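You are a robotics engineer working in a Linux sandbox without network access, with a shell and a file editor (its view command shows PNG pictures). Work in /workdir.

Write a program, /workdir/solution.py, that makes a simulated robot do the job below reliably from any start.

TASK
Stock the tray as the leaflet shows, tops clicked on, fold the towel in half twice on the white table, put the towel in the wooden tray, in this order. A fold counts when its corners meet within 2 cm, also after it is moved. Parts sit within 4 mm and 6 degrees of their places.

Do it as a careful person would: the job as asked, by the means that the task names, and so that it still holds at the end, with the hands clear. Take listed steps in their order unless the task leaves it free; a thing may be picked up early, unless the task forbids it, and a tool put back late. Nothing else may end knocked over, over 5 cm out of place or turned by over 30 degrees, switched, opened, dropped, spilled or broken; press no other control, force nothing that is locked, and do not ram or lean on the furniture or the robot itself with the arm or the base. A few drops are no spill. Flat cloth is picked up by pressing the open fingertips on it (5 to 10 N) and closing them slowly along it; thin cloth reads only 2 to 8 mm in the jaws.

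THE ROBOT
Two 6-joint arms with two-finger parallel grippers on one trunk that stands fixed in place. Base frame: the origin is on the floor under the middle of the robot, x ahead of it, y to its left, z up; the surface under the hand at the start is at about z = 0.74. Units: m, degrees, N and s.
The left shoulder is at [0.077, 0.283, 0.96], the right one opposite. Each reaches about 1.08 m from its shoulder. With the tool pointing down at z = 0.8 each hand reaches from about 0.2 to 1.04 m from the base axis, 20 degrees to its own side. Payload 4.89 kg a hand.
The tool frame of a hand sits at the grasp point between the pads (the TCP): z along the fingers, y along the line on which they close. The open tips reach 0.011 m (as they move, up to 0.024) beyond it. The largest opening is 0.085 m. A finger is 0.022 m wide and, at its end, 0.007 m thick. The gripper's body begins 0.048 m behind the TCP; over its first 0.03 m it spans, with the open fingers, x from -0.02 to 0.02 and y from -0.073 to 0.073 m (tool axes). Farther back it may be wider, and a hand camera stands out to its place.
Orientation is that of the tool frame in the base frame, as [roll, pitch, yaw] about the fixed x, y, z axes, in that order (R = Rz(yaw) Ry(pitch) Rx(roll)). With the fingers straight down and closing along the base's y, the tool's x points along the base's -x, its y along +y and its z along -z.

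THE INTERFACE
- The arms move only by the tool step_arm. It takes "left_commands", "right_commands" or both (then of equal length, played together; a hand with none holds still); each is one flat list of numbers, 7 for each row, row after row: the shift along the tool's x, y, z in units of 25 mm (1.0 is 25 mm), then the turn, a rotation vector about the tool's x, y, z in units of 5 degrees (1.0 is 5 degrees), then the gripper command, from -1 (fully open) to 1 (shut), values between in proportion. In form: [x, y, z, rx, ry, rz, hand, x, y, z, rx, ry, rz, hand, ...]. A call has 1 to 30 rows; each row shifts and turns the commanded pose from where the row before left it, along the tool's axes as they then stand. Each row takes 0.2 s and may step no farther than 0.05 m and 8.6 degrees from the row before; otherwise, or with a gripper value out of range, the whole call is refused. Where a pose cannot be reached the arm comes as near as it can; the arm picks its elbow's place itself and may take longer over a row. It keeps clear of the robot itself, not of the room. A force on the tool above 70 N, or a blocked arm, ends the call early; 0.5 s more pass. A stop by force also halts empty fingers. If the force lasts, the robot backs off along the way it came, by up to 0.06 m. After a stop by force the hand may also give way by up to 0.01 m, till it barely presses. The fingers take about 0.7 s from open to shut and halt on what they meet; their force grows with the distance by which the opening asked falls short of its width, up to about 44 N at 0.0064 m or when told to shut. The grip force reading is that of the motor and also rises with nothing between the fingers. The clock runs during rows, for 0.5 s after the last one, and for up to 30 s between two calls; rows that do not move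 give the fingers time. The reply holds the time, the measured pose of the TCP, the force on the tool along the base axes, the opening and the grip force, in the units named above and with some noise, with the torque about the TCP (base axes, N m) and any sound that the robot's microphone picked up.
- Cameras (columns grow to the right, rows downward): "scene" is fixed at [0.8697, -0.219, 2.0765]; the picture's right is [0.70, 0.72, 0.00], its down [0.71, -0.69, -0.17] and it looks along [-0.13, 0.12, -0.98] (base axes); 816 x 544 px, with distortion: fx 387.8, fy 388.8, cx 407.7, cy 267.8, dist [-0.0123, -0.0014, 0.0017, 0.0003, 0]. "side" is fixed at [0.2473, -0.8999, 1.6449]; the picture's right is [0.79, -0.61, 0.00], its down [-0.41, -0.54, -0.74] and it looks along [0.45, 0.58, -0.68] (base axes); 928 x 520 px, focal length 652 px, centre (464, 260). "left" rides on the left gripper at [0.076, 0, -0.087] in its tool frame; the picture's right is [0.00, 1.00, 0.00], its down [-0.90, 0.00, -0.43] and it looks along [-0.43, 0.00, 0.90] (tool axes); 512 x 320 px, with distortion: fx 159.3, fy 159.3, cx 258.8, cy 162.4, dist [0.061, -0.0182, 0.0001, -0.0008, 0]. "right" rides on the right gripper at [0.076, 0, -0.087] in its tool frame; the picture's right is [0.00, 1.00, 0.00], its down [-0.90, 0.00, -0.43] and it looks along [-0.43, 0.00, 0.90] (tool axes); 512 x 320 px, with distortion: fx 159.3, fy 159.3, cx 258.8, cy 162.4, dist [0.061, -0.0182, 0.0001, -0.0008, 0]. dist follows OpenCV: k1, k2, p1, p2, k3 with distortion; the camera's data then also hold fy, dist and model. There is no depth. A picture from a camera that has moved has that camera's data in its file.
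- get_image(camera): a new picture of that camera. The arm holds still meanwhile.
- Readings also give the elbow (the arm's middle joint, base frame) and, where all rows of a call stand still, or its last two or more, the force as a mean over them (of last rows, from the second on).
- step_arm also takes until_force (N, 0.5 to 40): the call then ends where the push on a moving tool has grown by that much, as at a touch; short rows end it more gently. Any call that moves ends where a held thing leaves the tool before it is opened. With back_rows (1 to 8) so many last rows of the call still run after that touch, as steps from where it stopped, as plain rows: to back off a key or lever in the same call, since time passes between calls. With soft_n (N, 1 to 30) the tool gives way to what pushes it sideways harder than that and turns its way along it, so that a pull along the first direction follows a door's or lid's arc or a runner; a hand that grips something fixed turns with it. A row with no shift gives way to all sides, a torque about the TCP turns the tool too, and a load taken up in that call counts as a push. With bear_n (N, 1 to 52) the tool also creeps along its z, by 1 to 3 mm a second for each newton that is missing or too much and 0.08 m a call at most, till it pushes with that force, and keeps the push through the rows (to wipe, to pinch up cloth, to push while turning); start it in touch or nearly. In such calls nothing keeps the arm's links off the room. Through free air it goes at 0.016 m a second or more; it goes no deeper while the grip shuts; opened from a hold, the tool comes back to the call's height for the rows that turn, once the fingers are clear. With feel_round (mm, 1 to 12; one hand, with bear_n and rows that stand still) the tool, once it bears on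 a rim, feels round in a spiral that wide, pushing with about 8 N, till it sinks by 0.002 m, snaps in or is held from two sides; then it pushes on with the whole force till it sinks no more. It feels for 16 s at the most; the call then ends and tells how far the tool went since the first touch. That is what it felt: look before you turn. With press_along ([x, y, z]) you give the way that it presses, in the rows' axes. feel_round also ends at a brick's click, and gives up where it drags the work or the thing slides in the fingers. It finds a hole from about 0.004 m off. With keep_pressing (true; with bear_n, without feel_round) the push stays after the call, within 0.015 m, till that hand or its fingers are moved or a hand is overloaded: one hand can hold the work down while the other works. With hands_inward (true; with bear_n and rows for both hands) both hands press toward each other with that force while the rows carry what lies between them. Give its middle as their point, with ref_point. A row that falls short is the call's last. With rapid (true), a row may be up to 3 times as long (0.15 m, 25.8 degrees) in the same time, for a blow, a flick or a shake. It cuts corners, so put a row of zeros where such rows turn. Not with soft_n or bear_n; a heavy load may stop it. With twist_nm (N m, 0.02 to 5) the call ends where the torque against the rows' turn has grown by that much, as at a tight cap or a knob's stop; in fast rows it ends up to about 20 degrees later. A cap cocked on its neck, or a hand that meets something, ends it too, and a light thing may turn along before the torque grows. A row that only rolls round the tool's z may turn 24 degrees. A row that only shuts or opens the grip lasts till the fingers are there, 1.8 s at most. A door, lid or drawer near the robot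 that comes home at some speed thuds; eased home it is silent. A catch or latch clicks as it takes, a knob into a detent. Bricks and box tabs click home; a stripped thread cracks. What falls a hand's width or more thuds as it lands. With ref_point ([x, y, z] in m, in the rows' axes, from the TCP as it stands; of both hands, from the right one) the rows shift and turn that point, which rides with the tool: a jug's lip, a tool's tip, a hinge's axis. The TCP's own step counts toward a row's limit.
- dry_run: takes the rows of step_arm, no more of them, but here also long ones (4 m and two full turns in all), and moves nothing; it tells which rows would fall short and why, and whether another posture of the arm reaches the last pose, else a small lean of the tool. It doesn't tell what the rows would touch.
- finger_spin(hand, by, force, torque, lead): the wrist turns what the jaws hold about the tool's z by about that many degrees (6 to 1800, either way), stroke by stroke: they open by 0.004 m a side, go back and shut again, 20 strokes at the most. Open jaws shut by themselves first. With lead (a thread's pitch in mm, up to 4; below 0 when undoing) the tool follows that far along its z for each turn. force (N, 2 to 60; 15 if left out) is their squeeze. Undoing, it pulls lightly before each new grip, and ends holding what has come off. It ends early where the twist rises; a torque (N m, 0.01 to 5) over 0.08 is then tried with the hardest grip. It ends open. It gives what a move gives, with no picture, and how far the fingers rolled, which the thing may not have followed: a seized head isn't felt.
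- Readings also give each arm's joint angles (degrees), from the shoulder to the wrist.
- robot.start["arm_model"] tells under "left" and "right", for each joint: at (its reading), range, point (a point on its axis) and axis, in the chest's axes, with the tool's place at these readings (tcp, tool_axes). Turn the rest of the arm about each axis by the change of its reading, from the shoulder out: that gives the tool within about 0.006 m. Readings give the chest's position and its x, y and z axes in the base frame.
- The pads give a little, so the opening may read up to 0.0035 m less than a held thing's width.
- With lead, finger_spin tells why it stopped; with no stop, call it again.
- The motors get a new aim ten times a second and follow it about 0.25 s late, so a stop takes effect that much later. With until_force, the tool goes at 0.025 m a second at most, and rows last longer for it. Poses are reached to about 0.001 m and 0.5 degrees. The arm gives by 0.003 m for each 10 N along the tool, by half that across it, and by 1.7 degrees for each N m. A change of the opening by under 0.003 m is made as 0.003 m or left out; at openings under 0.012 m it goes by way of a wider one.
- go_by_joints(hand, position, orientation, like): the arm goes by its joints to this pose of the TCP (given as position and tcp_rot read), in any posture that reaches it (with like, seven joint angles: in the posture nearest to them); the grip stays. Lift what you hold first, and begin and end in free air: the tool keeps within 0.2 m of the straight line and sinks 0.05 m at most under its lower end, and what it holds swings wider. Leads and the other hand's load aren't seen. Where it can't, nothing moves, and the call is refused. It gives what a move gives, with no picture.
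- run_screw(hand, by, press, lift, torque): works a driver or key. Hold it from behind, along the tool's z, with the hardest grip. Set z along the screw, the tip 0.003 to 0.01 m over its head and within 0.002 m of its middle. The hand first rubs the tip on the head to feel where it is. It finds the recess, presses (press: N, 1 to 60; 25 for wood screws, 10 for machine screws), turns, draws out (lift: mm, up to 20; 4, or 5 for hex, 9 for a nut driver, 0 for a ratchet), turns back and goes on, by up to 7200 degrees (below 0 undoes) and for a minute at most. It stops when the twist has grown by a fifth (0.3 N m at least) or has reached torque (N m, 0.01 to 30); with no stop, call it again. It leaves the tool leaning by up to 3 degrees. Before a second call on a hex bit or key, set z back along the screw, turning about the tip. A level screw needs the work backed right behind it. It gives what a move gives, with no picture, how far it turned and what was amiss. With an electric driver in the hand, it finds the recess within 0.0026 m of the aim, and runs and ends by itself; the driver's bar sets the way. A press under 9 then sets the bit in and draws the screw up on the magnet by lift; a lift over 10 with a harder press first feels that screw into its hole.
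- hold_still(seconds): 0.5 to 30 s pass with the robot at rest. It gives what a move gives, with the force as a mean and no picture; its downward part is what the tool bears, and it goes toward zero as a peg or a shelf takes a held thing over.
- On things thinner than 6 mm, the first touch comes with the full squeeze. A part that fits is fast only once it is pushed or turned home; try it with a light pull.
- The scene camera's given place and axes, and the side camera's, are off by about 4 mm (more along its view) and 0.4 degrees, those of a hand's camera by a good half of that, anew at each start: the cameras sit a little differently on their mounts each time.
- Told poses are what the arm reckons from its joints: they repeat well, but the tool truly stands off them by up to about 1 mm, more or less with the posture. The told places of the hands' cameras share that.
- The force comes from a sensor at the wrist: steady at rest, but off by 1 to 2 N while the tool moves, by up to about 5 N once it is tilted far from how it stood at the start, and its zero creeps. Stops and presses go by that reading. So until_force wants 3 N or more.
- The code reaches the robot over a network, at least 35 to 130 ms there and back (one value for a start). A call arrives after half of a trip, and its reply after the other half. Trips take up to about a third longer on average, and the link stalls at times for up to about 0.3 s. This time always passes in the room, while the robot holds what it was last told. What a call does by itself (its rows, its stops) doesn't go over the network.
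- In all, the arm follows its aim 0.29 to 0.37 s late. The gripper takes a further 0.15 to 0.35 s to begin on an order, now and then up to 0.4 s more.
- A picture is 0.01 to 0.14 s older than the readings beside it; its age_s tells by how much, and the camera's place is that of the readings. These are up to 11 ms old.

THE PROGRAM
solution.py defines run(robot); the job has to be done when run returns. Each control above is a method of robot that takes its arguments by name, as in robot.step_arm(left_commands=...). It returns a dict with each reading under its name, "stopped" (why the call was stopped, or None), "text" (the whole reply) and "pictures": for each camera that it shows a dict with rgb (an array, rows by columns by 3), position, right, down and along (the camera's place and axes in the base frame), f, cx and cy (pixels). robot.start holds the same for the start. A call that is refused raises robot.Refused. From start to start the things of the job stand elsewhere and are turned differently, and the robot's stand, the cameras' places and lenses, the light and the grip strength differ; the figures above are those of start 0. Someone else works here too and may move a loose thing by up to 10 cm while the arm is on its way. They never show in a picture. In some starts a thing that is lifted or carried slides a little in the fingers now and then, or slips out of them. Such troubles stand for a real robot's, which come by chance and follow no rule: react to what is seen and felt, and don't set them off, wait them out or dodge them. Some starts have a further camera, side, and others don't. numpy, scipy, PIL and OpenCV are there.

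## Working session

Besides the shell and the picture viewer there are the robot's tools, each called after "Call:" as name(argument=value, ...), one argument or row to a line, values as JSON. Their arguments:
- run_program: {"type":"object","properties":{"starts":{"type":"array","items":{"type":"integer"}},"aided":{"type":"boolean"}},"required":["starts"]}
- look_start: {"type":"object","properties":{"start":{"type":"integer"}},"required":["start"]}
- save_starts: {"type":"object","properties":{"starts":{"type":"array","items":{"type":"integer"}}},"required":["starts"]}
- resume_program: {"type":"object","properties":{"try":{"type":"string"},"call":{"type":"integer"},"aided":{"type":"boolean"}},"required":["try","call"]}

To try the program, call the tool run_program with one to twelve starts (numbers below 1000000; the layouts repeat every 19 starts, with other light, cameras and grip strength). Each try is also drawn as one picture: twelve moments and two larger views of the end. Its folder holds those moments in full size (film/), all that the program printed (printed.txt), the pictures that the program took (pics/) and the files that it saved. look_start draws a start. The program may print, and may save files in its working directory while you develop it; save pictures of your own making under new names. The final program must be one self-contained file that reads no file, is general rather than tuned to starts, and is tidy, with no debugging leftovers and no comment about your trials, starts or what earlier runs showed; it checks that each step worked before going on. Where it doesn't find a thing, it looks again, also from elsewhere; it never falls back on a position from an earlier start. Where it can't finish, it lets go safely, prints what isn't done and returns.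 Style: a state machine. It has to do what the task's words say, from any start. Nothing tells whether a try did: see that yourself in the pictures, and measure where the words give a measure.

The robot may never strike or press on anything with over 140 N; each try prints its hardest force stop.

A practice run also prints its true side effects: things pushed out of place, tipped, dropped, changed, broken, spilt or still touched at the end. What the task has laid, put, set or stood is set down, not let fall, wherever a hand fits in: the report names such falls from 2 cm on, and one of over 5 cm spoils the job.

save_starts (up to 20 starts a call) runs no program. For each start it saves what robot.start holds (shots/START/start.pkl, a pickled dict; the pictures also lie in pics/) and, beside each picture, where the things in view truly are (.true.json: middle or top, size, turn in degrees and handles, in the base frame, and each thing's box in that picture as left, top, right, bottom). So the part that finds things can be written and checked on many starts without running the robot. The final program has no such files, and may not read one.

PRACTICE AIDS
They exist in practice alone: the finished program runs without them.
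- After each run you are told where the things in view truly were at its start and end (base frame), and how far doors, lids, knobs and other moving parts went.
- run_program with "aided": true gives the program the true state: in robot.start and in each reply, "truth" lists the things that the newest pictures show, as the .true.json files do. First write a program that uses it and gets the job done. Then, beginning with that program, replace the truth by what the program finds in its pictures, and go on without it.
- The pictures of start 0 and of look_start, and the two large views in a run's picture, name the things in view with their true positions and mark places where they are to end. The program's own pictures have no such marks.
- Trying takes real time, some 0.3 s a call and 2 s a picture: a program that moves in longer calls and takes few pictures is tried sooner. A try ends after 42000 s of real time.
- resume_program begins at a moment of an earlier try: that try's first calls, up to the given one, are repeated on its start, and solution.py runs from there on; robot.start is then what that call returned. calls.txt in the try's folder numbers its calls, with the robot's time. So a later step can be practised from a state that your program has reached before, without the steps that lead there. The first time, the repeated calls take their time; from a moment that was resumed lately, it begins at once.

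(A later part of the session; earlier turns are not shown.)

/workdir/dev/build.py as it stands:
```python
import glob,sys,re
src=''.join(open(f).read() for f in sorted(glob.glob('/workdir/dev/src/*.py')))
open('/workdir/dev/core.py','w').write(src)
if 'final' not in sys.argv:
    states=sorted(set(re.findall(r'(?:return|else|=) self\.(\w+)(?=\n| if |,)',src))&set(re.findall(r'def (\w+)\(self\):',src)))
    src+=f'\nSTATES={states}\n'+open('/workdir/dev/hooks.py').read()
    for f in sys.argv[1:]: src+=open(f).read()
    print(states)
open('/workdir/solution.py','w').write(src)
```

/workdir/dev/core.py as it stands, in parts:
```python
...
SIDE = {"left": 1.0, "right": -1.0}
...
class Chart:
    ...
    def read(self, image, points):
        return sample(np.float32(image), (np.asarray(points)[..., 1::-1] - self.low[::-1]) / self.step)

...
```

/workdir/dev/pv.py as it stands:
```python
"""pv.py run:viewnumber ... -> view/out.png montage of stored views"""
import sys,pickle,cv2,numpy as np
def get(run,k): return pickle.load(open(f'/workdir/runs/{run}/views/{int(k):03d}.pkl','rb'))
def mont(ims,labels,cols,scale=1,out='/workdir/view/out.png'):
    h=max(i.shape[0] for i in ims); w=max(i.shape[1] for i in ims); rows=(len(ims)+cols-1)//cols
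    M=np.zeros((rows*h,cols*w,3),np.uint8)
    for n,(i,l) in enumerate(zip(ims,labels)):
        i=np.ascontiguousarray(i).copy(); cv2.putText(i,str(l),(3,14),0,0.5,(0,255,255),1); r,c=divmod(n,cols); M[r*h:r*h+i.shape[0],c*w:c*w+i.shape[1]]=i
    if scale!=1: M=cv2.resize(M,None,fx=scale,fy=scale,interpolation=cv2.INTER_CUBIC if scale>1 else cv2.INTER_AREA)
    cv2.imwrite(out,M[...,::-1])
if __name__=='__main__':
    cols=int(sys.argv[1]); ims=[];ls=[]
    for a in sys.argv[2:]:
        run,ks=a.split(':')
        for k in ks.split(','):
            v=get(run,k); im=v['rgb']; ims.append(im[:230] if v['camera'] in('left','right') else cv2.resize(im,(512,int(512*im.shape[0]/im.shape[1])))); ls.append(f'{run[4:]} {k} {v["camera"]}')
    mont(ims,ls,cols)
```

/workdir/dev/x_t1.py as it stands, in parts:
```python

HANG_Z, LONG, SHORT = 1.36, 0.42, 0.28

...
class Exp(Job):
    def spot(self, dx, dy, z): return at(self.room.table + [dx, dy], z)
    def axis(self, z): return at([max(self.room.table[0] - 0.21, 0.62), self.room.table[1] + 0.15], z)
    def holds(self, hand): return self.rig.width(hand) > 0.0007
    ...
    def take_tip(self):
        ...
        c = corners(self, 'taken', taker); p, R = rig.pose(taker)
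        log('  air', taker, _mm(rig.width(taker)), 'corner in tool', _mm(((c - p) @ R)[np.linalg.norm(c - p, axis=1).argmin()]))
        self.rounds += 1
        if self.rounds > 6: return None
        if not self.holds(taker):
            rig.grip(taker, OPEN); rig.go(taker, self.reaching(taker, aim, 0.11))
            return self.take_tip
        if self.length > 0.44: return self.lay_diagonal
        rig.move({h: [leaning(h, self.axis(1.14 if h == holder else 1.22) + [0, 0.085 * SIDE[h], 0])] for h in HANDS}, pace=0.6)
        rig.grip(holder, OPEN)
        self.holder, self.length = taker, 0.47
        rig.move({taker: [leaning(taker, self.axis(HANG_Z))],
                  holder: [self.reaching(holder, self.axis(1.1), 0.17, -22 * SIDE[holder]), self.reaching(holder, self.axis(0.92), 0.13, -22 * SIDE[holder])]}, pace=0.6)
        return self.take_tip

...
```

```bash
cd /workdir && python - <<'E'
s=open('dev/x_t1.py').read()
s=s.replace("HANG_Z, LONG, SHORT = 1.36","HANG_Z, LONG, SHORT = 1.39").replace("max(self.room.table[0] - 0.21, 0.62)","max(self.room.table[0] - 0.21, 0.70)")
s=s.replace("[0, 0.085 * SIDE[h], 0]","[-0.04, 0.10 * SIDE[h], 0]")
open('dev/x_t1.py','w').write(s)
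E
python dev/build.py dev/x_base.py dev/x_t1.py && python -c "import solution" && rm -f log.txt
```

```text
['calibrate', 'check', 'choose', 'fetch', 'fit', 'hand_over', 'overview', 'pick', 'recover', 'stocked', 'survey']
```

Call:
run_program(
  starts=[0,1,4,11,12,15],
  aided=true,
)

```text
start 0: the program ran to its end; ended at 279 s after 120 calls; force stops 0; side effects: pourer on the floor; pourer on the floor; shaker salt on the floor; shaker pepper on the floor; shaker top2 on the floor; cruet oil broken; picture: runs/008_start0/film.png
truly, at the start (base frame, m): oil cruet middle [0.553, 0.446, 0.791], turned 141.0 degrees; vinegar cruet middle [0.773, 0.436, 0.791], turned -87.0 degrees; salt shaker middle [0.511, 0.214, 0.77], turned -170.0 degrees; pepper shaker middle [0.479, 0.445, 0.77], turned 21.0 degrees; pourer middle [0.645, 0.357, 0.75], turned 96.0 degrees; pourer middle [0.764, 0.329, 0.75], turned 135.0 degrees; shaker top middle [0.839, 0.214, 0.748], turned 27.0 degrees; shaker top middle [0.73, 0.23, 0.748], turned 170.0 degrees; towel middle [0.537, 0.044, 0.761], its own corners [[0.499, -0.074, 0.744], [0.581, -0.073, 0.741], [0.578, 0.137, 0.741], [0.432, 0.096, 0.742]], 25% lying open; white table top [0.734, -0.07, 0.74], turned -90.0 degrees; wooden tray top [0.535, -0.365, 0.746], turned -90.0 degrees; pourer holder middle [0.484, 0.345, 0.75], turned -90.0 degrees; wooden tray middle [0.569, -0.365, 0.753], turned -90.0 degrees; leaflet middle [0.891, -0.38, 0.873], turned -83.0 degrees
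truly, at the end (base frame, m): oil cruet middle [-7.9, 0.598, -59.949], turned 135.0 degrees; vinegar cruet middle [0.774, 0.437, 0.791], turned -87.0 degrees; salt shaker middle [0.422, 0.345, 0.021], turned -40.0 degrees; pepper shaker middle [1.048, 0.633, 0.021], turned -18.0 degrees; pourer middle [0.268, 0.091, 0.011], turned -74.0 degrees; pourer middle [0.286, 0.214, 0.011], turned -175.0 degrees; shaker top middle [0.162, 0.102, 0.054], turned -173.0 degrees; shaker top middle [0.22, 0.145, 0.008], turned -155.0 degrees; towel middle [0.669, 0.112, 0.745], its own corners [[0.751, -0.153, 0.748], [0.493, -0.016, 0.741], [0.699, 0.364, 0.741], [0.568, 0.231, 0.743]], 62% lying open; white table top [0.734, -0.07, 0.74], turned -90.0 degrees; wooden tray top [0.535, -0.365, 0.746], turned -90.0 degrees; pourer holder middle [0.484, 0.345, 0.75], turned -90.0 degrees; wooden tray middle [0.569, -0.365, 0.753], turned -90.0 degrees; leaflet middle [0.891, -0.38, 0.873], turned -83.0 degrees
y", line 1132, in g
    r = f(**kw); _N[0] += 1
           ~~~~~~~~~~~~^^
Refused: row 1 steps farther than a row can; nothing moved

start 1: the program ran to its end; ended at 259 s after 121 calls; force stops 0; side effects: pourer on the floor; cruet vinegar on the floor; pourer on the floor; shaker salt on the floor; shaker top1 on the floor; shaker top2 on the floor; picture: runs/008_start1/film.png
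truly, at the start (base frame, m): oil cruet middle [0.703, 0.537, 0.791], turned 29.0 degrees; vinegar cruet middle [0.661, 0.291, 0.791], turned 114.0 degrees; salt shaker middle [0.627, 0.528, 0.77], turned 64.0 degrees; pepper shaker middle [0.926, 0.526, 0.77], turned -91.0 degrees; pourer middle [0.669, 0.357, 0.75], turned -114.0 degrees; pourer middle [0.566, 0.343, 0.75], turned 164.0 degrees; shaker top middle [0.793, 0.456, 0.748], turned 33.0 degrees; shaker top middle [0.874, 0.35, 0.748], turned -27.0 degrees; towel middle [0.723, 0.095, 0.76], its own corners [[0.738, -0.029, 0.741], [0.795, 0.055, 0.741], [0.803, 0.218, 0.741], [0.573, 0.114, 0.742]], 29% lying open; white table top [0.884, 0.03, 0.74], turned -90.0 degrees; wooden tray top [0.685, -0.265, 0.746], turned -90.0 degrees; pourer holder middle [0.634, 0.445, 0.75], turned -90.0 degrees; wooden tray middle [0.719, -0.265, 0.753], turned -90.0 degrees
truly, at the end (base frame, m): oil cruet middle [-7.75, 0.7, -59.949], turned 13.0 degrees; vinegar cruet middle [0.433, 0.185, 0.021], turned -177.0 degrees; salt shaker middle [0.484, 0.259, 0.032], turned 49.0 degrees; pepper shaker middle [-7.75, 3.698, -59.97], turned -91.0 degrees; pourer middle [0.67, 0.132, 0.011], turned -101.0 degrees; pourer middle [0.516, 0.037, 0.011], turned 135.0 degrees; shaker top middle [0.019, 0.398, 0.008], turned 3.0 degrees; shaker top middle [0.087, 0.235, 0.009], turned -52.0 degrees; towel middle [0.78, 0.199, 0.743], its own corners [[0.871, -0.013, 0.785], [0.644, -0.012, 0.741], [0.65, 0.422, 0.743], [0.851, 0.399, 0.758]], 85% lying open; white table top [0.884, 0.03, 0.74], turned -90.0 degrees; wooden tray top [0.685, -0.265, 0.746], turned -90.0 degrees; pourer holder middle [0.634, 0.445, 0.75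], turned -90.0 degrees; wooden tray middle [0.719, -0.265, 0.753], turned -90.0 degrees; leaflet middle [1.025, -0.247, 0.873], turned -99.0 degrees

start 4: the program ran to its end; ended at 250 s after 160 calls; force stops 0; side effects: cruet oil on the floor; pourer on the floor; pourer on the floor; shaker top1 on the floor; shaker pepper on the floor; shaker top2 on the floor; picture: runs/008_start4/film.png
truly, at the start (base frame, m): oil cruet middle [0.602, 0.477, 0.791], turned -80.0 degrees; vinegar cruet middle [0.499, 0.46, 0.791], turned 173.0 degrees; salt shaker middle [0.582, 0.262, 0.77], turned -114.0 degrees; pepper shaker middle [0.693, 0.353, 0.77], turned -42.0 degrees; pourer middle [0.856, 0.389, 0.75], turned 81.0 degrees; pourer middle [0.545, 0.171, 0.75], turned -101.0 degrees; shaker top middle [0.889, 0.303, 0.748], turned 97.0 degrees; shaker top middle [0.685, 0.443, 0.748], turned 15.0 degrees; towel middle [0.646, 0.129, 0.764], its own corners [[0.593, 0.023, 0.741], [0.687, 0.07, 0.741], [0.771, 0.226, 0.758], [0.618, 0.157, 0.778]], 24% lying open; white table top [0.784, -0.02, 0.74], turned -90.0 degrees; wooden tray top [0.585, -0.315, 0.746], turned -90.0 degrees; pourer holder middle [0.534, 0.395, 0.75], turned -90.0 degrees; wooden tray middle [0.619, -0.315, 0.753], turned -90.0 degrees; leaflet middle [0.94, -0.281, 0.873], turned -103.0 degrees
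truly, at the end (base frame, m): oil cruet middle [0.54, 0.804, 0.021], turned -16.0 degrees; vinegar cruet middle [-7.851, 1.647, -59.949], turned 167.0 degrees; salt shaker middle [-7.851, 2.647, -59.97], turned -115.0 degrees; pepper shaker middle [0.337, 0.207, 0.032], turned -54.0 degrees; pourer middle [0.266, 0.244, 0.011], turned 28.0 degrees; pourer middle [0.369, 0.044, 0.011], turned -141.0 degrees; shaker top middle [0.264, 0.179, 0.009], turned 85.0 degrees; shaker top middle [0.237, 0.14, 0.009], turned 25.0 degrees; towel middle [0.712, 0.131, 1.259], its own corners [[0.701, 0.159, 1.088], [0.756, 0.125, 1.065], [0.799, 0.161, 1.229], [0.695, 0.129, 1.357]], 12% lying open; white table top [0.784, -0.02, 0.74], turned -90.0 degrees; wooden tray top [0.585, -0.315, 0.746], turned -90.0 degrees

start 11: the program ran to its end; ended at 258 s after 127 calls; force stops 0; side effects: cruet vinegar on the floor; pourer on the floor; shaker salt on the floor; shaker top1 on the floor; shaker pepper on the floor; shaker top2 on the floor; picture: runs/008_start11/film.png
truly, at the start (base frame, m): oil cruet middle [0.589, -0.002, 0.791], turned 178.0 degrees; vinegar cruet middle [0.716, 0.213, 0.791], turned 112.0 degrees; salt shaker middle [0.601, 0.193, 0.77], turned -156.0 degrees; pepper shaker middle [0.978, 0.245, 0.77], turned -63.0 degrees; pourer middle [0.583, 0.411, 0.75], turned 151.0 degrees; pourer middle [0.882, 0.254, 0.75], turned 8.0 degrees; shaker top middle [0.803, 0.297, 0.748], turned -170.0 degrees; shaker top middle [0.72, 0.305, 0.748], turned -45.0 degrees; towel middle [0.731, -0.011, 0.762], its own corners [[0.664, -0.118, 0.741], [0.763, -0.12, 0.748], [0.828, 0.11, 0.77], [0.638, 0.068, 0.743]], 25% lying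 open; white table top [0.834, -0.12, 0.74], turned -90.0 degrees; wooden tray top [0.635, -0.415, 0.746], turned -90.0 degrees; wooden tray middle [0.669, -0.415, 0.753], turned -90.0 degrees; pourer holder middle [0.584, 0.295, 0.75], turned -90.0 degrees
truly, at the end (base frame, m): oil cruet middle [-7.8, 0.552, -59.949], turned 176.0 degrees; vinegar cruet middle [0.269, 0.197, 0.021], turned -174.0 degrees; salt shaker middle [0.399, 0.143, 0.023], turned 179.0 degrees; pepper shaker middle [0.336, 0.159, 0.021], turned 165.0 degrees; pourer middle [0.211, -0.018, 0.056], turned -84.0 degrees; pourer middle [0.416, 0.108, 0.012], turned 133.0 degrees; shaker top middle [0.541, -0.069, 0.009], turned 153.0 degrees; shaker top middle [0.269, -0.456, 0.009], turned -90.0 degrees; towel middle [0.757, 0.091, 0.744], its own corners [[0.629, 0.061, 0.743], [0.816, -0.155, 0.744], [0.575, 0.091, 0.741], [0.736, 0.338, 0.741]], 59% lying open; white table top [0.834, -0.12, 0.74], turned -90.0 degrees; wooden tray top [0.635, -0.415, 0.746], turned -90.0 degrees; pourer holder middle [0.584, 0.295, 0.75], turned -90.0 degrees; wooden tray middle [0.669, -0.415, 0.753], turned -90.0 degrees; leaflet middle [0.987, -0.413, 0.873], turned -102.0 degrees

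start 12: the program ran to its end; ended at 325 s after 160 calls; force stops 0; side effects: pourer on the floor; shaker salt on the floor; shaker top1 on the floor; shaker top2 on the floor; cruet oil broken; cruet vinegar broken; picture: runs/008_start12/film.png
truly, at the start (base frame, m): oil cruet middle [0.489, 0.054, 0.791], turned -68.0 degrees; vinegar cruet middle [0.69, 0.225, 0.791], turned 166.0 degrees; salt shaker middle [0.631, 0.333, 0.77], turned 21.0 degrees; pepper shaker middle [0.495, 0.217, 0.77], turned -127.0 degrees; pourer middle [0.467, 0.309, 0.75], turned -150.0 degrees; pourer middle [0.781, 0.265, 0.75], turned 140.0 degrees; shaker top middle [0.846, 0.372, 0.748], turned -134.0 degrees; shaker top middle [0.493, 0.387, 0.748], turned 7.0 degrees; towel middle [0.635, -0.045, 0.762], its own corners [[0.573, -0.157, 0.741], [0.661, -0.163, 0.744], [0.748, 0.086, 0.761], [0.543, 0.052, 0.742]], 28% lying open; white table top [0.784, -0.12, 0.74], turned -90.0 degrees; wooden tray top [0.585, -0.415, 0.746], turned -90.0 degrees; pourer holder middle [0.534, 0.295, 0.75], turned -90.0 degrees; wooden tray middle [0.619, -0.415, 0.753], turned -90.0 degrees; leaflet middle [0.925, -0.245, 0.873], turned -87.0 degrees
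truly, at the end (base frame, m): oil cruet middle [-7.85, 0.55, -59.949], turned -73.0 degrees; vinegar cruet middle [-7.85, 1.55, -59.949], turned 163.0 degrees; salt shaker middle [0.304, 0.12, 0.021], turned -168.0 degrees; pepper shaker middle [-7.851, 3.549, -59.97], turned -143.0 degrees; pourer middle [0.467, 0.309, 0.75], turned -150.0 degrees; pourer middle [0.326, 0.236, 0.01], turned 154.0 degrees; shaker top middle [0.263, 0.258, 0.009], turned -105.0 degrees; shaker top middle [0.353, 0.099, 0.016], turned 9.0 degrees; towel middle [0.726, 0.062, 0.748], its own corners [[0.628, -0.048, 0.741], [0.79, -0.195, 0.749], [0.549, 0.171, 0.741], [0.735, 0.312, 0.772]], 56% lying open; white table top [0.784, -0.12, 0.74], turned -90.0 degrees; wooden tray top [0.585, -0.415, 0.746], turned -90.0 degrees; pourer holder middle [0.534, 0.295, 0.75], turned -90.0 degrees; leaflet middle [0.925, -0.245, 0.873], turned -87.0 degrees; wooden tray middle [0.619, -0.415, 0.753], turned -90.0 degrees

start 15: the program ran to its end; ended at 133 s after 74 calls; force stops 0; side effects: pourer on the floor; cruet vinegar on the floor; pourer on the floor; shaker salt on the floor; shaker top1 on the floor; shaker pepper on the floor; picture: runs/008_start15/film.png
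truly, at the start (base frame, m): oil cruet middle [0.985, 0.318, 0.791], turned 157.0 degrees; vinegar cruet middle [0.879, 0.341, 0.791], turned 140.0 degrees; salt shaker middle [0.671, 0.272, 0.77], turned 28.0 degrees; pepper shaker middle [0.595, 0.081, 0.77], turned -128.0 degrees; pourer middle [0.578, 0.414, 0.75], turned 147.0 degrees; pourer middle [0.883, 0.204, 0.751], turned -84.0 degrees; shaker top middle [0.675, 0.444, 0.748], turned -48.0 degrees; shaker top middle [0.799, 0.376, 0.748], turned 57.0 degrees; towel middle [0.763, 0.07, 0.761], its own corners [[0.723, -0.056, 0.741], [0.802, 0.004, 0.741], [0.87, 0.182, 0.741], [0.704, 0.091, 0.777]], 27% lying open; white table top [0.884, -0.07, 0.74], turned -90.0 degrees; wooden tray top [0.685, -0.365, 0.746], turned -90.0 degrees; pourer holder middle [0.634, 0.345, 0.75], turned -90.0 degrees; wooden tray middle [0.719, -0.365, 0.753], turned -90.0 degrees
truly, at the end (base frame, m): 
; state = state()
                                          ~~~~~^^
  File "solution.py", line 1280, in gather
    self.overlook(); t = towel_truth(self); c = np.array(t['centre'])
                                                         ~^^^^^^^^^^
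TypeError: 'NoneType' object is not subscriptable
```

```bash
cd /workdir && for s in 0 1 4 11 12; do echo "== $s"; grep -v "step_arm\|    view" runs/008_start$s/log.txt | sed -n '/STATE gather/,$p' | cut -c1-200 | grep -v "^ \|^Trace"; done
```

```text
== 0
[266|122|c63] STATE gather
[470|148|c71] STATE take_tip
[555|156|c77]   corners hang [[702, 98, 1136], [773, 11, 1160], [742, 83, 1321], [680, 52, 1230]] open 0.11
[555|156|c77]   tip [-46.0, -104.5, -48.0] top [699.8, 77.8, 1387.3] length 251.3
[618|162|c83]   corners hang [[702, 98, 1136], [773, 11, 1160], [742, 83, 1321], [680, 53, 1230]] open 0.11
[618|162|c83]   tip [6.6, -21.9, 0.0] top [699.8, 77.8, 1387.3] length 251.3
[687|168|c88]   corners taken [[718, 83, 1134], [773, 15, 1160], [742, 83, 1321], [680, 54, 1230]] open 0.11
[687|168|c88]   air right 1.7 corner in tool [17.7, -0.6, 20.1]
[787|180|c91] STATE take_tip
[817|185|c97]   corners hang [[701, 81, 1363], [728, 78, 1122], [744, 133, 898], [754, 44, 997]] open 0.1
[817|185|c97]   tip [-4.8, 11.4, 6.0] top [699.8, 81.1, 1390.8] length 492.8
[922|205|c102]   corners taken [[701, 81, 1363], [728, 78, 1122], [777, 126, 902], [756, 49, 996]] open 0.1
[922|205|c102]   air left 2.0 corner in tool [12.0, -2.4, 49.5]
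[922|205|c102] STATE lay_diagonal
[1010|216|c104]   stretched 514.3 stopped in row 23 (left hand): the force on the tool changed by as much as was asked; the commanded pose now lies on the row's line, as far along as the tool got
[1012|216|c105]   corners stretched [[463, -190, 1046], [482, -2, 825], [480, 360, 1007], [477, 206, 927]] open 0.16
[1028|218|c106]     WARN right unreachable 0 gap 0.004 arms 0.383
[1070|224|c108]   corners diagonal [[691, -186, 757], [487, -12, 741], [694, 359, 741], [578, 211, 743]] open 0.57
[1070|224|c108] STATE take_flap
[1070|224|c108]     WARN right unreachable 0 gap 0.004 arms 0.391
[1113|231|c111]   corners flaps [[751, -153, 748], [493, -16, 741], [699, 364, 741], [568, 231, 743]] open 0.62
[1113|231|c111]     WARN right unreachable 2 gap 0.153 arms 0.226
[1127|234|c112]     WARN right unreachable 25 gap 0.136 arms 0.226
[1379|278|c119] Traceback (most recent call last):
Refused: row 1 steps farther than a row can; nothing moved

== 1
[279|124|c63] STATE gather
[280|124|c63]     WARN left unreachable 2 gap 0.165 arms 0.180
[469|150|c71] STATE take_tip
[548|159|c77]   corners hang [[661, 136, 1064], [692, 145, 1105], [767, 162, 1263], [716, 228, 1207]] open 0.1
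[548|159|c77]   tip [-40.4, -9.9, 0.0] top [701.4, 181.1, 1386.3] length 322.3
[706|174|c82]   corners taken [[663, 137, 1065], [692, 146, 1105], [767, 162, 1263], [716, 229, 1206]] open 0.1
[706|174|c82]   air right 2.0 corner in tool [18.3, -1.1, 10.2]
[788|185|c85] STATE take_tip
[821|191|c91]   corners hang [[698, 177, 1370], [770, 167, 1162], [792, 215, 933], [692, 128, 1037]] open 0.1
[821|191|c91]   tip [-15.9, 9.5, 11.0] top [699.9, 178.5, 1390.8] length 457.8
[863|198|c96]   corners taken [[698, 177, 1370], [763, 161, 1162], [830, 188, 941], [678, 122, 1039]] open 0.1
[863|198|c96]   air left 1.6 corner in tool [9.1, -20.6, 69.0]
[863|198|c96] STATE lay_diagonal
[936|209|c98]   stretched 484.8 None
[938|209|c99]   corners stretched [[630, -78, 1055], [666, 73, 819], [638, 438, 986], [636, 314, 919]] open 0.15
[957|211|c100]     WARN right unreachable 0 gap 0.011 arms 0.343
[1004|218|c102]   corners diagonal [[858, -71, 768], [660, 57, 741], [847, 455, 741], [741, 316, 741]] open 0.58
[1004|218|c102] STATE take_flap
[1045|225|c105]   corners flaps [[859, -71, 768], [661, 56, 741], [845, 450, 741], [743, 313, 741]] open 0.62
[1100|233|c108]   pinch left 2.7 z 766.4
[1101|233|c109]   corners flap pinched [[858, -71, 768], [661, 56, 741], [844, 444, 741], [768, 301, 743]] open 0.6
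[1159|242|c112]   stretched 374.9 stopped in row 11 (right hand): the force on the tool changed by as much as was asked; the commanded pose now lies on the row's line, as far along as the tool got
[1160|242|c113]   corners stretched [[632, -22, 1091], [675, -6, 823], [698, 418, 827], [634, 389, 1055]] open 0.13
[1210|251|c116]   corners laid [[862, -16, 769], [644, -12, 741], [650, 422, 743], [857, 389, 756]] open 0.82
[1233|258|c121]   corners flat [[871, -13, 785], [644, -12, 741], [650, 422, 743], [851, 399, 758]] open 0.85
== 4
[269|121|c63] STATE gather
[456|149|c71] STATE take_tip
[523|156|c77]   corners hang [[720, 144, 1088], [740, 102, 1063], [799, 165, 1227], [696, 130, 1357]] open 0.12
[523|156|c77]   tip [-120.9, -43.9, 1.0] top [701.0, 135.6, 1387.0] length 324.0
[576|162|c82]   corners taken [[714, 144, 1088], [760, 111, 1066], [800, 160, 1228], [695, 129, 1357]] open 0.11
[576|162|c82]   air right 0.0 corner in tool [11.9, -5.1, 28.7]
[606|166|c84] STATE take_tip
[657|171|c90]   corners hang [[708, 146, 1088], [741, 106, 1063], [798, 158, 1227], [695, 128, 1357]] open 0.11
[657|171|c90]   tip [-32.0, 12.7, 9.0] top [701.3, 135.4, 1386.5] length 323.5
[713|177|c95]   corners taken [[707, 150, 1087], [761, 117, 1066], [800, 159, 1228], [695, 129, 1357]] open 0.12
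[713|177|c95]   air right 0.0 corner in tool [10.9, -4.1, 29.2]
[739|180|c97] STATE take_tip
[783|186|c103]   corners hang [[702, 149, 1088], [740, 111, 1062], [798, 158, 1226], [695, 128, 1357]] open 0.11
[784|186|c103]   tip [-37.2, 6.6, 10.0] top [701.3, 135.5, 1386.5] length 324.5
[829|192|c108]   corners taken [[709, 150, 1087], [768, 116, 1067], [801, 160, 1229], [695, 129, 1357]] open 0.12
[829|192|c108]   air right 0.0 corner in tool [9.3, -14.4, 31.1]
[856|195|c110] STATE take_tip
[903|201|c116]   corners hang [[699, 148, 1087], [741, 110, 1062], [798, 156, 1226], [695, 128, 1357]] open 0.11
[903|201|c116]   tip [-22.2, 13.5, 10.0] top [701.3, 135.5, 1386.5] length 324.5
[959|206|c121]   corners taken [[698, 160, 1088], [753, 124, 1065], [799, 160, 1228], [695, 129, 1357]] open 0.11
[959|206|c121]   air right 0.0 corner in tool [12.5, 3.6, 25.7]
[988|210|c123] STATE take_tip
[1032|216|c129]   corners hang [[695, 150, 1088], [741, 112, 1062], [798, 157, 1227], [695, 128, 1357]] open 0.12
[1033|216|c129]   tip [-43.7, 8.2, 10.0] top [701.3, 135.5, 1386.5] length 324.5
[1078|221|c134]   corners taken [[704, 163, 1089], [756, 125, 1065], [799, 160, 1228], [695, 129, 1357]] open 0.11
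[1078|221|c134]   air right 0.0 corner in tool [12.3, 0.4, 26.6]
[1104|225|c136] STATE take_tip
[1147|230|c142]   corners hang [[693, 151, 1088], [741, 113, 1061], [798, 156, 1226], [695, 128, 1357]] open 0.12
[1147|230|c142]   tip [-34.1, 11.8, 11.0] top [701.3, 135.5, 1386.5] length 325.5
[1197|236|c147]   corners taken [[700, 163, 1089], [752, 126, 1064], [799, 159, 1228], [695, 129, 1357]] open 0.12
[1197|236|c147]   air right 0.0 corner in tool [12.0, 3.5, 24.5]
[1225|239|c149] STATE take_tip
[1271|244|c155]   corners hang [[693, 151, 1088], [740, 114, 1061], [798, 157, 1227], [695, 128, 1357]] open 0.12
[1271|244|c155]   tip [-39.4, 8.8, 11.0] top [701.3, 135.4, 1386.5] length 325.5
[1318|250|c160]   corners taken [[701, 159, 1088], [756, 125, 1065], [799, 161, 1229], [695, 129, 1357]] open 0.12
[1318|250|c160]   air right 0.0 corner in tool [11.0, -1.0, 26.7]
== 11
[256|120|c63] STATE gather
[256|120|c63]     WARN left unreachable 2 gap 0.088 arms 0.180
[463|146|c71] STATE take_tip
[540|154|c77]   corners hang [[721, 72, 1146], [758, -14, 1124], [700, 74, 1322], [686, 72, 1267]] open 0.11
[540|154|c77]   tip [-107.3, -41.0, -44.0] top [697.8, 29.6, 1386.4] length 262.4
[598|160|c83]   corners hang [[720, 72, 1146], [758, -14, 1124], [700, 74, 1321], [686, 72, 1267]] open 0.11
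[598|160|c83]   tip [-0.5, 35.0, 8.0] top [697.8, 29.6, 1386.4] length 262.4
[750|175|c88]   corners taken [[712, 56, 1144], [773, -5, 1126], [698, 72, 1322], [685, 73, 1267]] open 0.11
[750|175|c88]   air right 1.9 corner in tool [13.3, 0.1, 24.7]
[833|187|c91] STATE take_tip
[864|192|c97]   corners hang [[771, 98, 1123], [704, 31, 1363], [769, 61, 1003], [700, 3, 892]] open 0.14
[865|192|c97]   tip [-13.4, 10.2, 20.0] top [700.3, 29.2, 1391.1] length 499.1
[901|198|c102]   corners taken [[761, 105, 1124], [704, 31, 1363], [763, 59, 1002], [719, -10, 893]] open 0.14
[901|198|c102]   air left 1.9 corner in tool [13.2, -0.1, 30.9]
[901|198|c102] STATE lay_diagonal
[987|208|c104]   stretched 516.5 stopped in row 22 (right hand): the force on the tool changed by as much as was asked; the commanded pose now lies on the row's line, as far along as the tool got
[989|208|c105]   corners stretched [[591, -49, 823], [567, -240, 1040], [613, 152, 944], [567, 309, 1034]] open 0.21
[1006|211|c106]     WARN right unreachable 0 gap 0.003 arms 0.392
[1050|217|c108]   corners diagonal [[588, -56, 741], [795, -233, 754], [713, 157, 741], [796, 303, 748]] open 0.56
[1050|217|c108] STATE take_flap
[1090|224|c111]   corners flaps [[587, -66, 741], [795, -233, 754], [716, 146, 741], [849, 282, 741]] open 0.65
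[1146|232|c114]   pinch left 1.9 z 765.9
[1147|232|c115]   corners flap pinched [[588, -55, 741], [795, -233, 754], [732, 138, 741], [826, 276, 741]] open 0.62
[1147|232|c115]     WARN right unreachable 0 gap 0.010 arms 0.197
[1204|241|c118]   stretched 375.2 stopped in row 11 (right hand): the force on the tool changed by as much as was asked; the commanded pose now lies on the row's line, as far along as the tool got
[1206|241|c119]   corners stretched [[533, 76, 932], [567, -170, 1076], [628, 102, 808], [534, 260, 948]] open 0.3
[1270|250|c122]   corners laid [[629, 60, 743], [796, -163, 753], [574, 90, 741], [729, 339, 741]] open 0.58
[1299|257|c127]   corners flat [[629, 61, 743], [816, -155, 744], [575, 91, 741], [736, 338, 741]] open 0.59
== 12
[246|114|c62] STATE gather
[423|140|c70] STATE take_tip
[504|147|c76]   corners hang [[757, 35, 1155], [720, -50, 1160], [815, 32, 1289], [667, 24, 1255]] open 0.09
[504|147|c76]   tip [-83.1, -66.6, -19.0] top [698.0, 31.5, 1386.6] length 231.6
[569|154|c82]   corners hang [[757, 35, 1155], [717, -49, 1159], [815, 32, 1289], [667, 25, 1254]] open 0.1
[569|154|c82]   tip [-27.3, -27.5, 9.0] top [698.0, 31.5, 1386.6] length 231.6
[749|170|c87]   corners taken [[788, 55, 1168], [767, 39, 1172], [805, 37, 1283], [666, 29, 1254]] open 0.09
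[749|170|c87]   air right 7.1 corner in tool [1.0, -2.1, 15.1]
[749|170|c87]     WARN left unreachable 0 gap 0.118 arms 0.007
[749|170|c87]     WARN right unreachable 0 gap 0.257 arms 0.007
[894|183|c90] STATE take_tip
[957|188|c96]   corners hang [[723, 39, 1357], [707, 32, 1378], [785, 21, 1076], [710, 40, 1049]] open 0.09
[957|188|c96]   tip [-14.3, 73.1, -29.0] top [699.9, 29.6, 1390.2] length 341.2
[1024|194|c102]   corners hang [[723, 39, 1357], [707, 32, 1378], [784, 21, 1076], [710, 40, 1049]] open 0.09
[1024|194|c102]   tip [-11.0, 41.6, 15.0] top [699.9, 29.6, 1390.2] length 341.2
[1229|214|c107]   corners taken [[723, 39, 1357], [707, 31, 1378], [801, 15, 1079], [718, 35, 1052]] open 0.07
[1229|214|c107]   air left 2.3 corner in tool [14.3, 0.3, 16.3]
[1325|226|c110] STATE take_tip
[1361|231|c116]   corners hang [[711, 25, 1031], [775, 7, 964], [757, 27, 1212], [696, 32, 1369]] open 0.13
[1361|231|c116]   tip [-22.1, -14.8, 16.0] top [699.8, 30.8, 1390.1] length 426.1
[1408|238|c121]   corners taken [[706, 54, 1035], [829, 21, 979], [757, 35, 1212], [696, 32, 1369]] open 0.14
[1408|238|c121]   air right 0.0 corner in tool [-7.2, -16.0, 56.7]
[1428|241|c123] STATE take_tip
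[1466|247|c129]   corners hang [[713, 21, 1031], [766, -8, 963], [749, 24, 1211], [696, 32, 1369]] open 0.13
[1466|247|c129]   tip [5.2, 5.4, 25.0] top [699.8, 30.5, 1390.0] length 427.0
[1597|267|c134]   corners taken [[723, 36, 1033], [806, 15, 974], [751, 25, 1212], [696, 32, 1369]] open 0.13
[1597|267|c134]   air right 2.1 corner in tool [-1.7, -1.2, 51.2]
[1680|279|c137] STATE take_tip
[1708|284|c143]   corners hang [[713, 24, 1191], [725, 43, 1348], [714, 66, 971], [782, 76, 908]] open 0.13
[1709|284|c143]   tip [-1.9, -14.5, 8.0] top [700.5, 31.1, 1389.4] length 481.4
[1742|290|c148]   corners taken [[716, 30, 1190], [726, 42, 1348], [710, 59, 970], [776, 65, 908]] open 0.13
[1742|290|c148]   air left 2.1 corner in tool [29.5, 2.1, 5.3]
[1742|290|c148] STATE lay_diagonal
[1817|301|c150]   stretched 508.1 stopped in row 23 (right hand): the force on the tool changed by as much as was asked; the commanded pose now lies on the row's line, as far along as the tool got
[1819|301|c151]   corners stretched [[493, -61, 946], [523, -229, 1014], [538, 141, 832], [508, 320, 1058]] open 0.22
[1839|304|c152]     WARN right unreachable 0 gap 0.006 arms 0.384
[1890|310|c154]   corners diagonal [[618, -66, 741], [737, -210, 741], [555, 152, 741], [735, 312, 772]] open 0.5
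[1890|310|c154] STATE take_flap
[1890|310|c154]     WARN right unreachable 0 gap 0.007 arms 0.383
[1935|317|c157]   corners flaps [[620, -54, 741], [790, -195, 749], [550, 170, 741], [735, 312, 772]] open 0.56
[1996|325|c160]   pinch right 0.0 z 765.4
[1996|325|c160] missed flap
```

View /workdir/runs/008_start1/film.png

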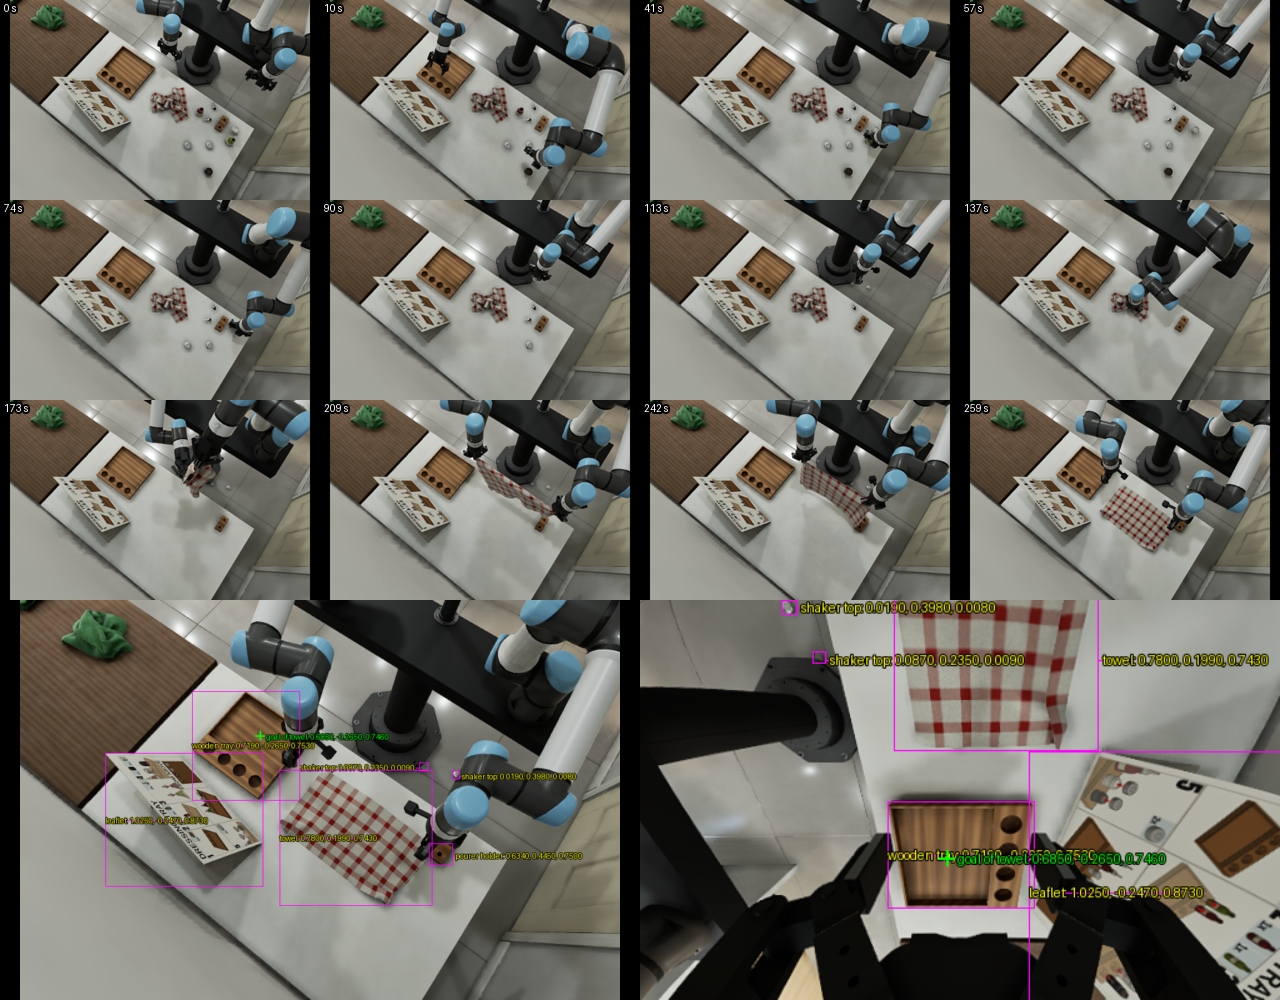

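```bash
cd /workdir && for s in 0 1 4 11 12; do echo $s $(sed -n '/STATE gather/,$p' runs/008_start$s/log.txt | grep "    view" | awk '{print $3":"substr($4,1,1)}' | tr '\n' ' '); done; sed -n '/STATE gather/,$p' runs/008_start1/log.txt | grep step_arm | cut -c1-260
```

```text
0 15:l 16:r 17:r 18:r 19:r 20:r 21:r 22:r 23:r 24:r 25:l 26:l 27:l 28:l 29:l 30:s 31:s 32:r
1 15:l 16:r 17:r 18:r 19:r 20:r 21:r 22:l 23:l 24:l 25:l 26:l 27:s 28:s 29:l 30:l 31:s 32:s 33:l 34:r 35:s
4 15:l 16:r 17:r 18:r 19:r 20:r 21:r 22:r 23:r 24:r 25:r 26:r 27:r 28:r 29:r 30:r 31:r 32:r 33:r 34:r 35:r 36:r 37:r 38:r 39:r 40:r 41:r 42:r 43:r 44:r 45:r 46:r 47:r 48:r 49:r 50:r 51:r
11 15:l 16:r 17:r 18:r 19:r 20:r 21:r 22:r 23:r 24:r 25:l 26:l 27:l 28:l 29:l 30:s 31:s 32:l 33:l 34:s 35:s 36:l 37:r 38:s
12 17:l 18:r 19:r 20:r 21:r 22:r 23:r 24:r 25:r 26:r 27:l 28:l 29:l 30:l 31:l 32:l 33:l 34:l 35:r 36:r 37:r 38:r 39:r 40:r 41:r 42:r 43:r 44:r 45:l 46:l 47:l 48:l 49:l 50:s 51:s 52:r
[285|124|c64]     step_arm 20  L [554.7, 289.1, 959.7] F[0.3, -0.1, -0.4] w85.0 R [500.8, -317.8, 1098.8] F[-0.6, -0.4, -0.2] w85.0 ['left hand out of reach, approached as far as the arm can: row 7 (row 7: joint 6 at its end (1 is at the shoulder); short by 0.
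[289|126|c67]     step_arm 5  R [360.4, -499.4, 1149.4] F[-1.0, -0.1, 0.3] w85.0 
[298|128|c68]     step_arm 20  L [722.3, 134.6, 831.2] F[-0.4, -0.1, 0.0] w50.3 
[326|133|c69]     step_arm 16 {'until_force': 4} L [724.3, 134.3, 763.5] F[-0.4, 0.1, 2.2] w50.3 
[428|137|c70]     step_arm 8 {'bear_n': 7} L [724.3, 134.2, 766.2] F[-0.8, 0.2, 8.6] w5.1 
[469|146|c71]     step_arm 19  L [701.4, 181.1, 1386.3] F[0.2, -0.1, -1.3] w3.1 
[505|150|c72]     step_arm 16  R [658.0, 83.3, 1070.8] F[1.0, -0.7, -0.1] w85.0 
[527|155|c74]     step_arm 7  R [605.7, 133.2, 1071.5] F[1.2, 0.8, 0.5] w85.0 
[547|157|c76]     step_arm 5  R [624.6, 106.0, 1070.8] F[0.6, 0.3, 0.5] w85.0 
[570|159|c78]     step_arm 7  R [657.9, 133.7, 1085.2] F[0.8, -0.8, 0.5] w85.0 
[694|161|c80]     step_arm 4  R [658.0, 133.8, 1085.1] F[0.7, -0.3, 0.3] w2.0 
[705|173|c81]     step_arm 1  R [658.0, 133.8, 1085.1] F[0.8, -0.6, 0.8] w2.0 
[742|174|c83]     step_arm 14  L [660.6, 279.0, 1139.7] F[-0.1, -0.4, -0.1] w3.1 R [659.8, 79.2, 1219.5] F[-0.8, 0.4, 0.1] w2.0 
[757|178|c84]     step_arm 1  L [660.5, 279.1, 1139.4] F[-0.2, -0.2, 0.5] w84.6 
[788|180|c85]     step_arm 24  L [604.6, 263.8, 949.5] F[-0.2, -1.9, -3.8] w84.6 R [699.9, 178.5, 1390.8] F[0.0, 0.7, 0.5] w2.0 
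[795|185|c86]     step_arm 3  L [619.6, 249.1, 966.1] F[0.0, -1.7, -3.9] w84.6 
[809|187|c88]     step_arm 7  L [592.5, 180.8, 965.6] F[0.9, -2.2, -4.4] w84.6 
[820|189|c90]     step_arm 5  L [598.5, 214.4, 965.4] F[0.4, -2.3, -4.4] w84.6 
[836|191|c92]     step_arm 9  L [772.4, 224.8, 965.5] F[0.0, -1.9, -4.0] w84.6 
[856|194|c94]     step_arm 4  L [772.3, 224.8, 965.4] F[0.6, -2.3, -4.3] w1.6 
[862|197|c95]     step_arm 1  L [772.4, 224.8, 965.4] F[0.4, -1.9, -4.1] w1.6 
[902|198|c97]     step_arm 23  L [641.6, 358.1, 1064.9] F[0.3, -0.4, 0.1] w1.6 R [641.7, 10.7, 1065.6] F[0.1, -0.2, 0.4] w2.0 
[936|203|c98]     step_arm 23 {'until_force': 3} L [641.8, 432.9, 1064.5] F[-0.4, -1.2, 0.1] w1.6 R [641.9, -63.9, 1065.1] F[-0.4, 1.1, 0.2] w2.0 
[957|209|c100]     step_arm 9  L [562.0, 427.2, 1045.5] F[0.3, -0.3, 0.0] w1.6 R [561.7, -58.5, 1045.1] F[-0.1, 0.4, 0.1] w2.0 
[1002|211|c101]     step_arm 27  L [870.8, 427.8, 778.6] F[-0.6, -0.3, 0.1] w1.6 R [869.8, -56.5, 777.7] F[-0.7, 0.5, 0.3] w2.0 
[1014|218|c103]     step_arm 2  L [870.8, 427.8, 778.6] F[-0.3, 0.1, 0.2] w39.8 
[1043|220|c104]     step_arm 22  L [721.8, 369.6, 1020.2] F[-0.2, 0.2, 0.0] w85.0 
[1058|225|c106]     step_arm 7  L [773.0, 296.2, 785.1] F[0.0, -0.3, 0.4] w36.3 
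[1074|227|c107]     step_arm 10 {'until_force': 4} L [773.9, 297.2, 765.3] F[-0.4, 0.2, 1.4] w36.3 
[1100|230|c108]     step_arm 12 {'bear_n': 7} L [789.4, 289.6, 766.4] F[-1.9, 0.9, 8.2] w2.7 
[1116|233|c110]     step_arm 6  L [789.1, 288.3, 913.4] F[-0.3, 0.1, -0.3] w2.7 R [869.8, -56.0, 927.2] F[-0.4, 0.5, 0.3] w2.0 
[1141|235|c111]     step_arm 15  L [641.7, 348.9, 1100.0] F[0.0, -0.2, 0.1] w2.7 R [642.0, 19.8, 1100.8] F[-0.9, 0.0, 0.0] w2.0 
[1159|239|c112]     step_arm 17 {'until_force': 3} L [641.5, 377.7, 1100.5] F[-0.3, -1.5, 0.0] w2.7 R [641.7, -9.2, 1099.2] F[-0.7, 1.6, -0.3] w2.0 
[1173|242|c114]     step_arm 9  L [562.0, 373.1, 1079.9] F[0.1, 0.0, 0.3] w2.7 R [562.3, -2.8, 1081.1] F[0.2, 0.2, 0.2] w2.0 
[1208|244|c115]     step_arm 28  L [871.2, 371.6, 778.4] F[-0.2, -0.1, 0.7] w2.7 R [871.5, -3.2, 778.0] F[-0.9, 0.5, 0.3] w2.0 
[1222|251|c117]     step_arm 3  L [872.3, 372.1, 778.5] F[-0.7, -0.2, 0.3] w44.9 R [871.6, -3.3, 778.0] F[-1.0, 0.0, 0.4] w44.9 
[1231|253|c118]     step_arm 22  L [720.8, 369.0, 1020.1] F[0.5, 0.0, 0.1] w84.6 R [722.9, -28.8, 1021.0] F[-0.1, 0.1, -0.4] w84.6 
```

```bash
cd /workdir && python dev/pv.py 3 008_start1:17,18,19,20,21,22,23,24,25,26 008_start4:18,19,20,21,22
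```

```text
(no output)
```

View /workdir/view/out.png

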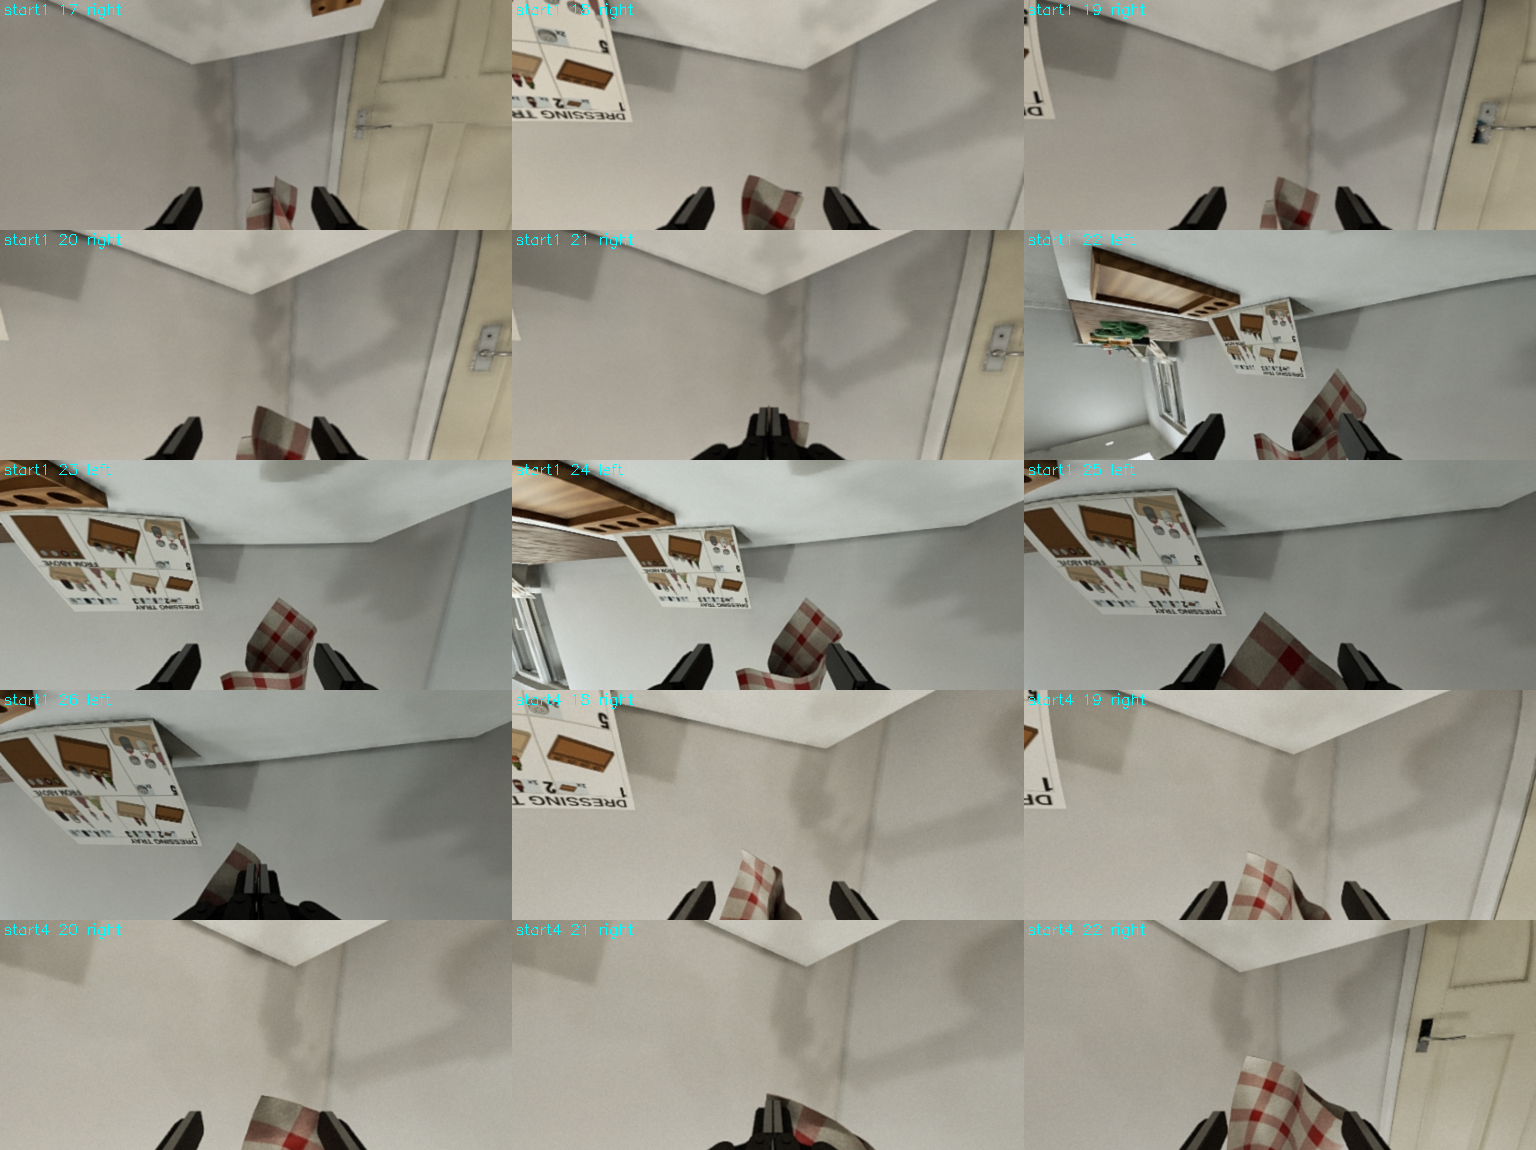

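```bash
cd /workdir && cat > dev/crop.py <<'E'
"""crop.py cols scale run:k,k ... -> view/out.png ; crops round the towel's true box"""
import sys; sys.path.insert(0,'/workdir/dev')
from pv import *
cols=int(sys.argv[1]); S=int(sys.argv[2]); ims=[];ls=[]
for a in sys.argv[3:]:
    run,ks=a.split(':')
    for k in ks.split(','):
        v=get(run,k); im=v['rgb']; t=[t for t in (v['truth'] or []) if t['name']=='towel']
        if t:
            l,tp,r,b=t[0]['box']; cx,cy=(l+r)/2,(tp+b)/2; h=max(r-l,b-tp)/2*1.15
        else: cx,cy,h=im.shape[1]/2,im.shape[0]/2,im.shape[1]/2
        M=np.array([[S/2/h,0,S/2-cx*S/2/h],[0,S/2/h,S/2-cy*S/2/h]]); ims.append(cv2.warpAffine(im,M,(S,S),flags=cv2.INTER_CUBIC)); ls.append(f'{run[4:]} {k} {v["camera"]}')
mont(ims,ls,cols)
E
python dev/crop.py 4 380 008_start1:27,28,29,31 008_start0:30,31,32 008_start11:30,31,32 008_start12:50,52
```

```text
Traceback (most recent call last):
  File "/workdir/dev/crop.py", line 10, in <module>
    l,tp,r,b=t[0]['box']; cx,cy=(l+r)/2,(tp+b)/2; h=max(r-l,b-tp)/2*1.15
             ~~~~^^^^^^^
KeyError: 'box'
```

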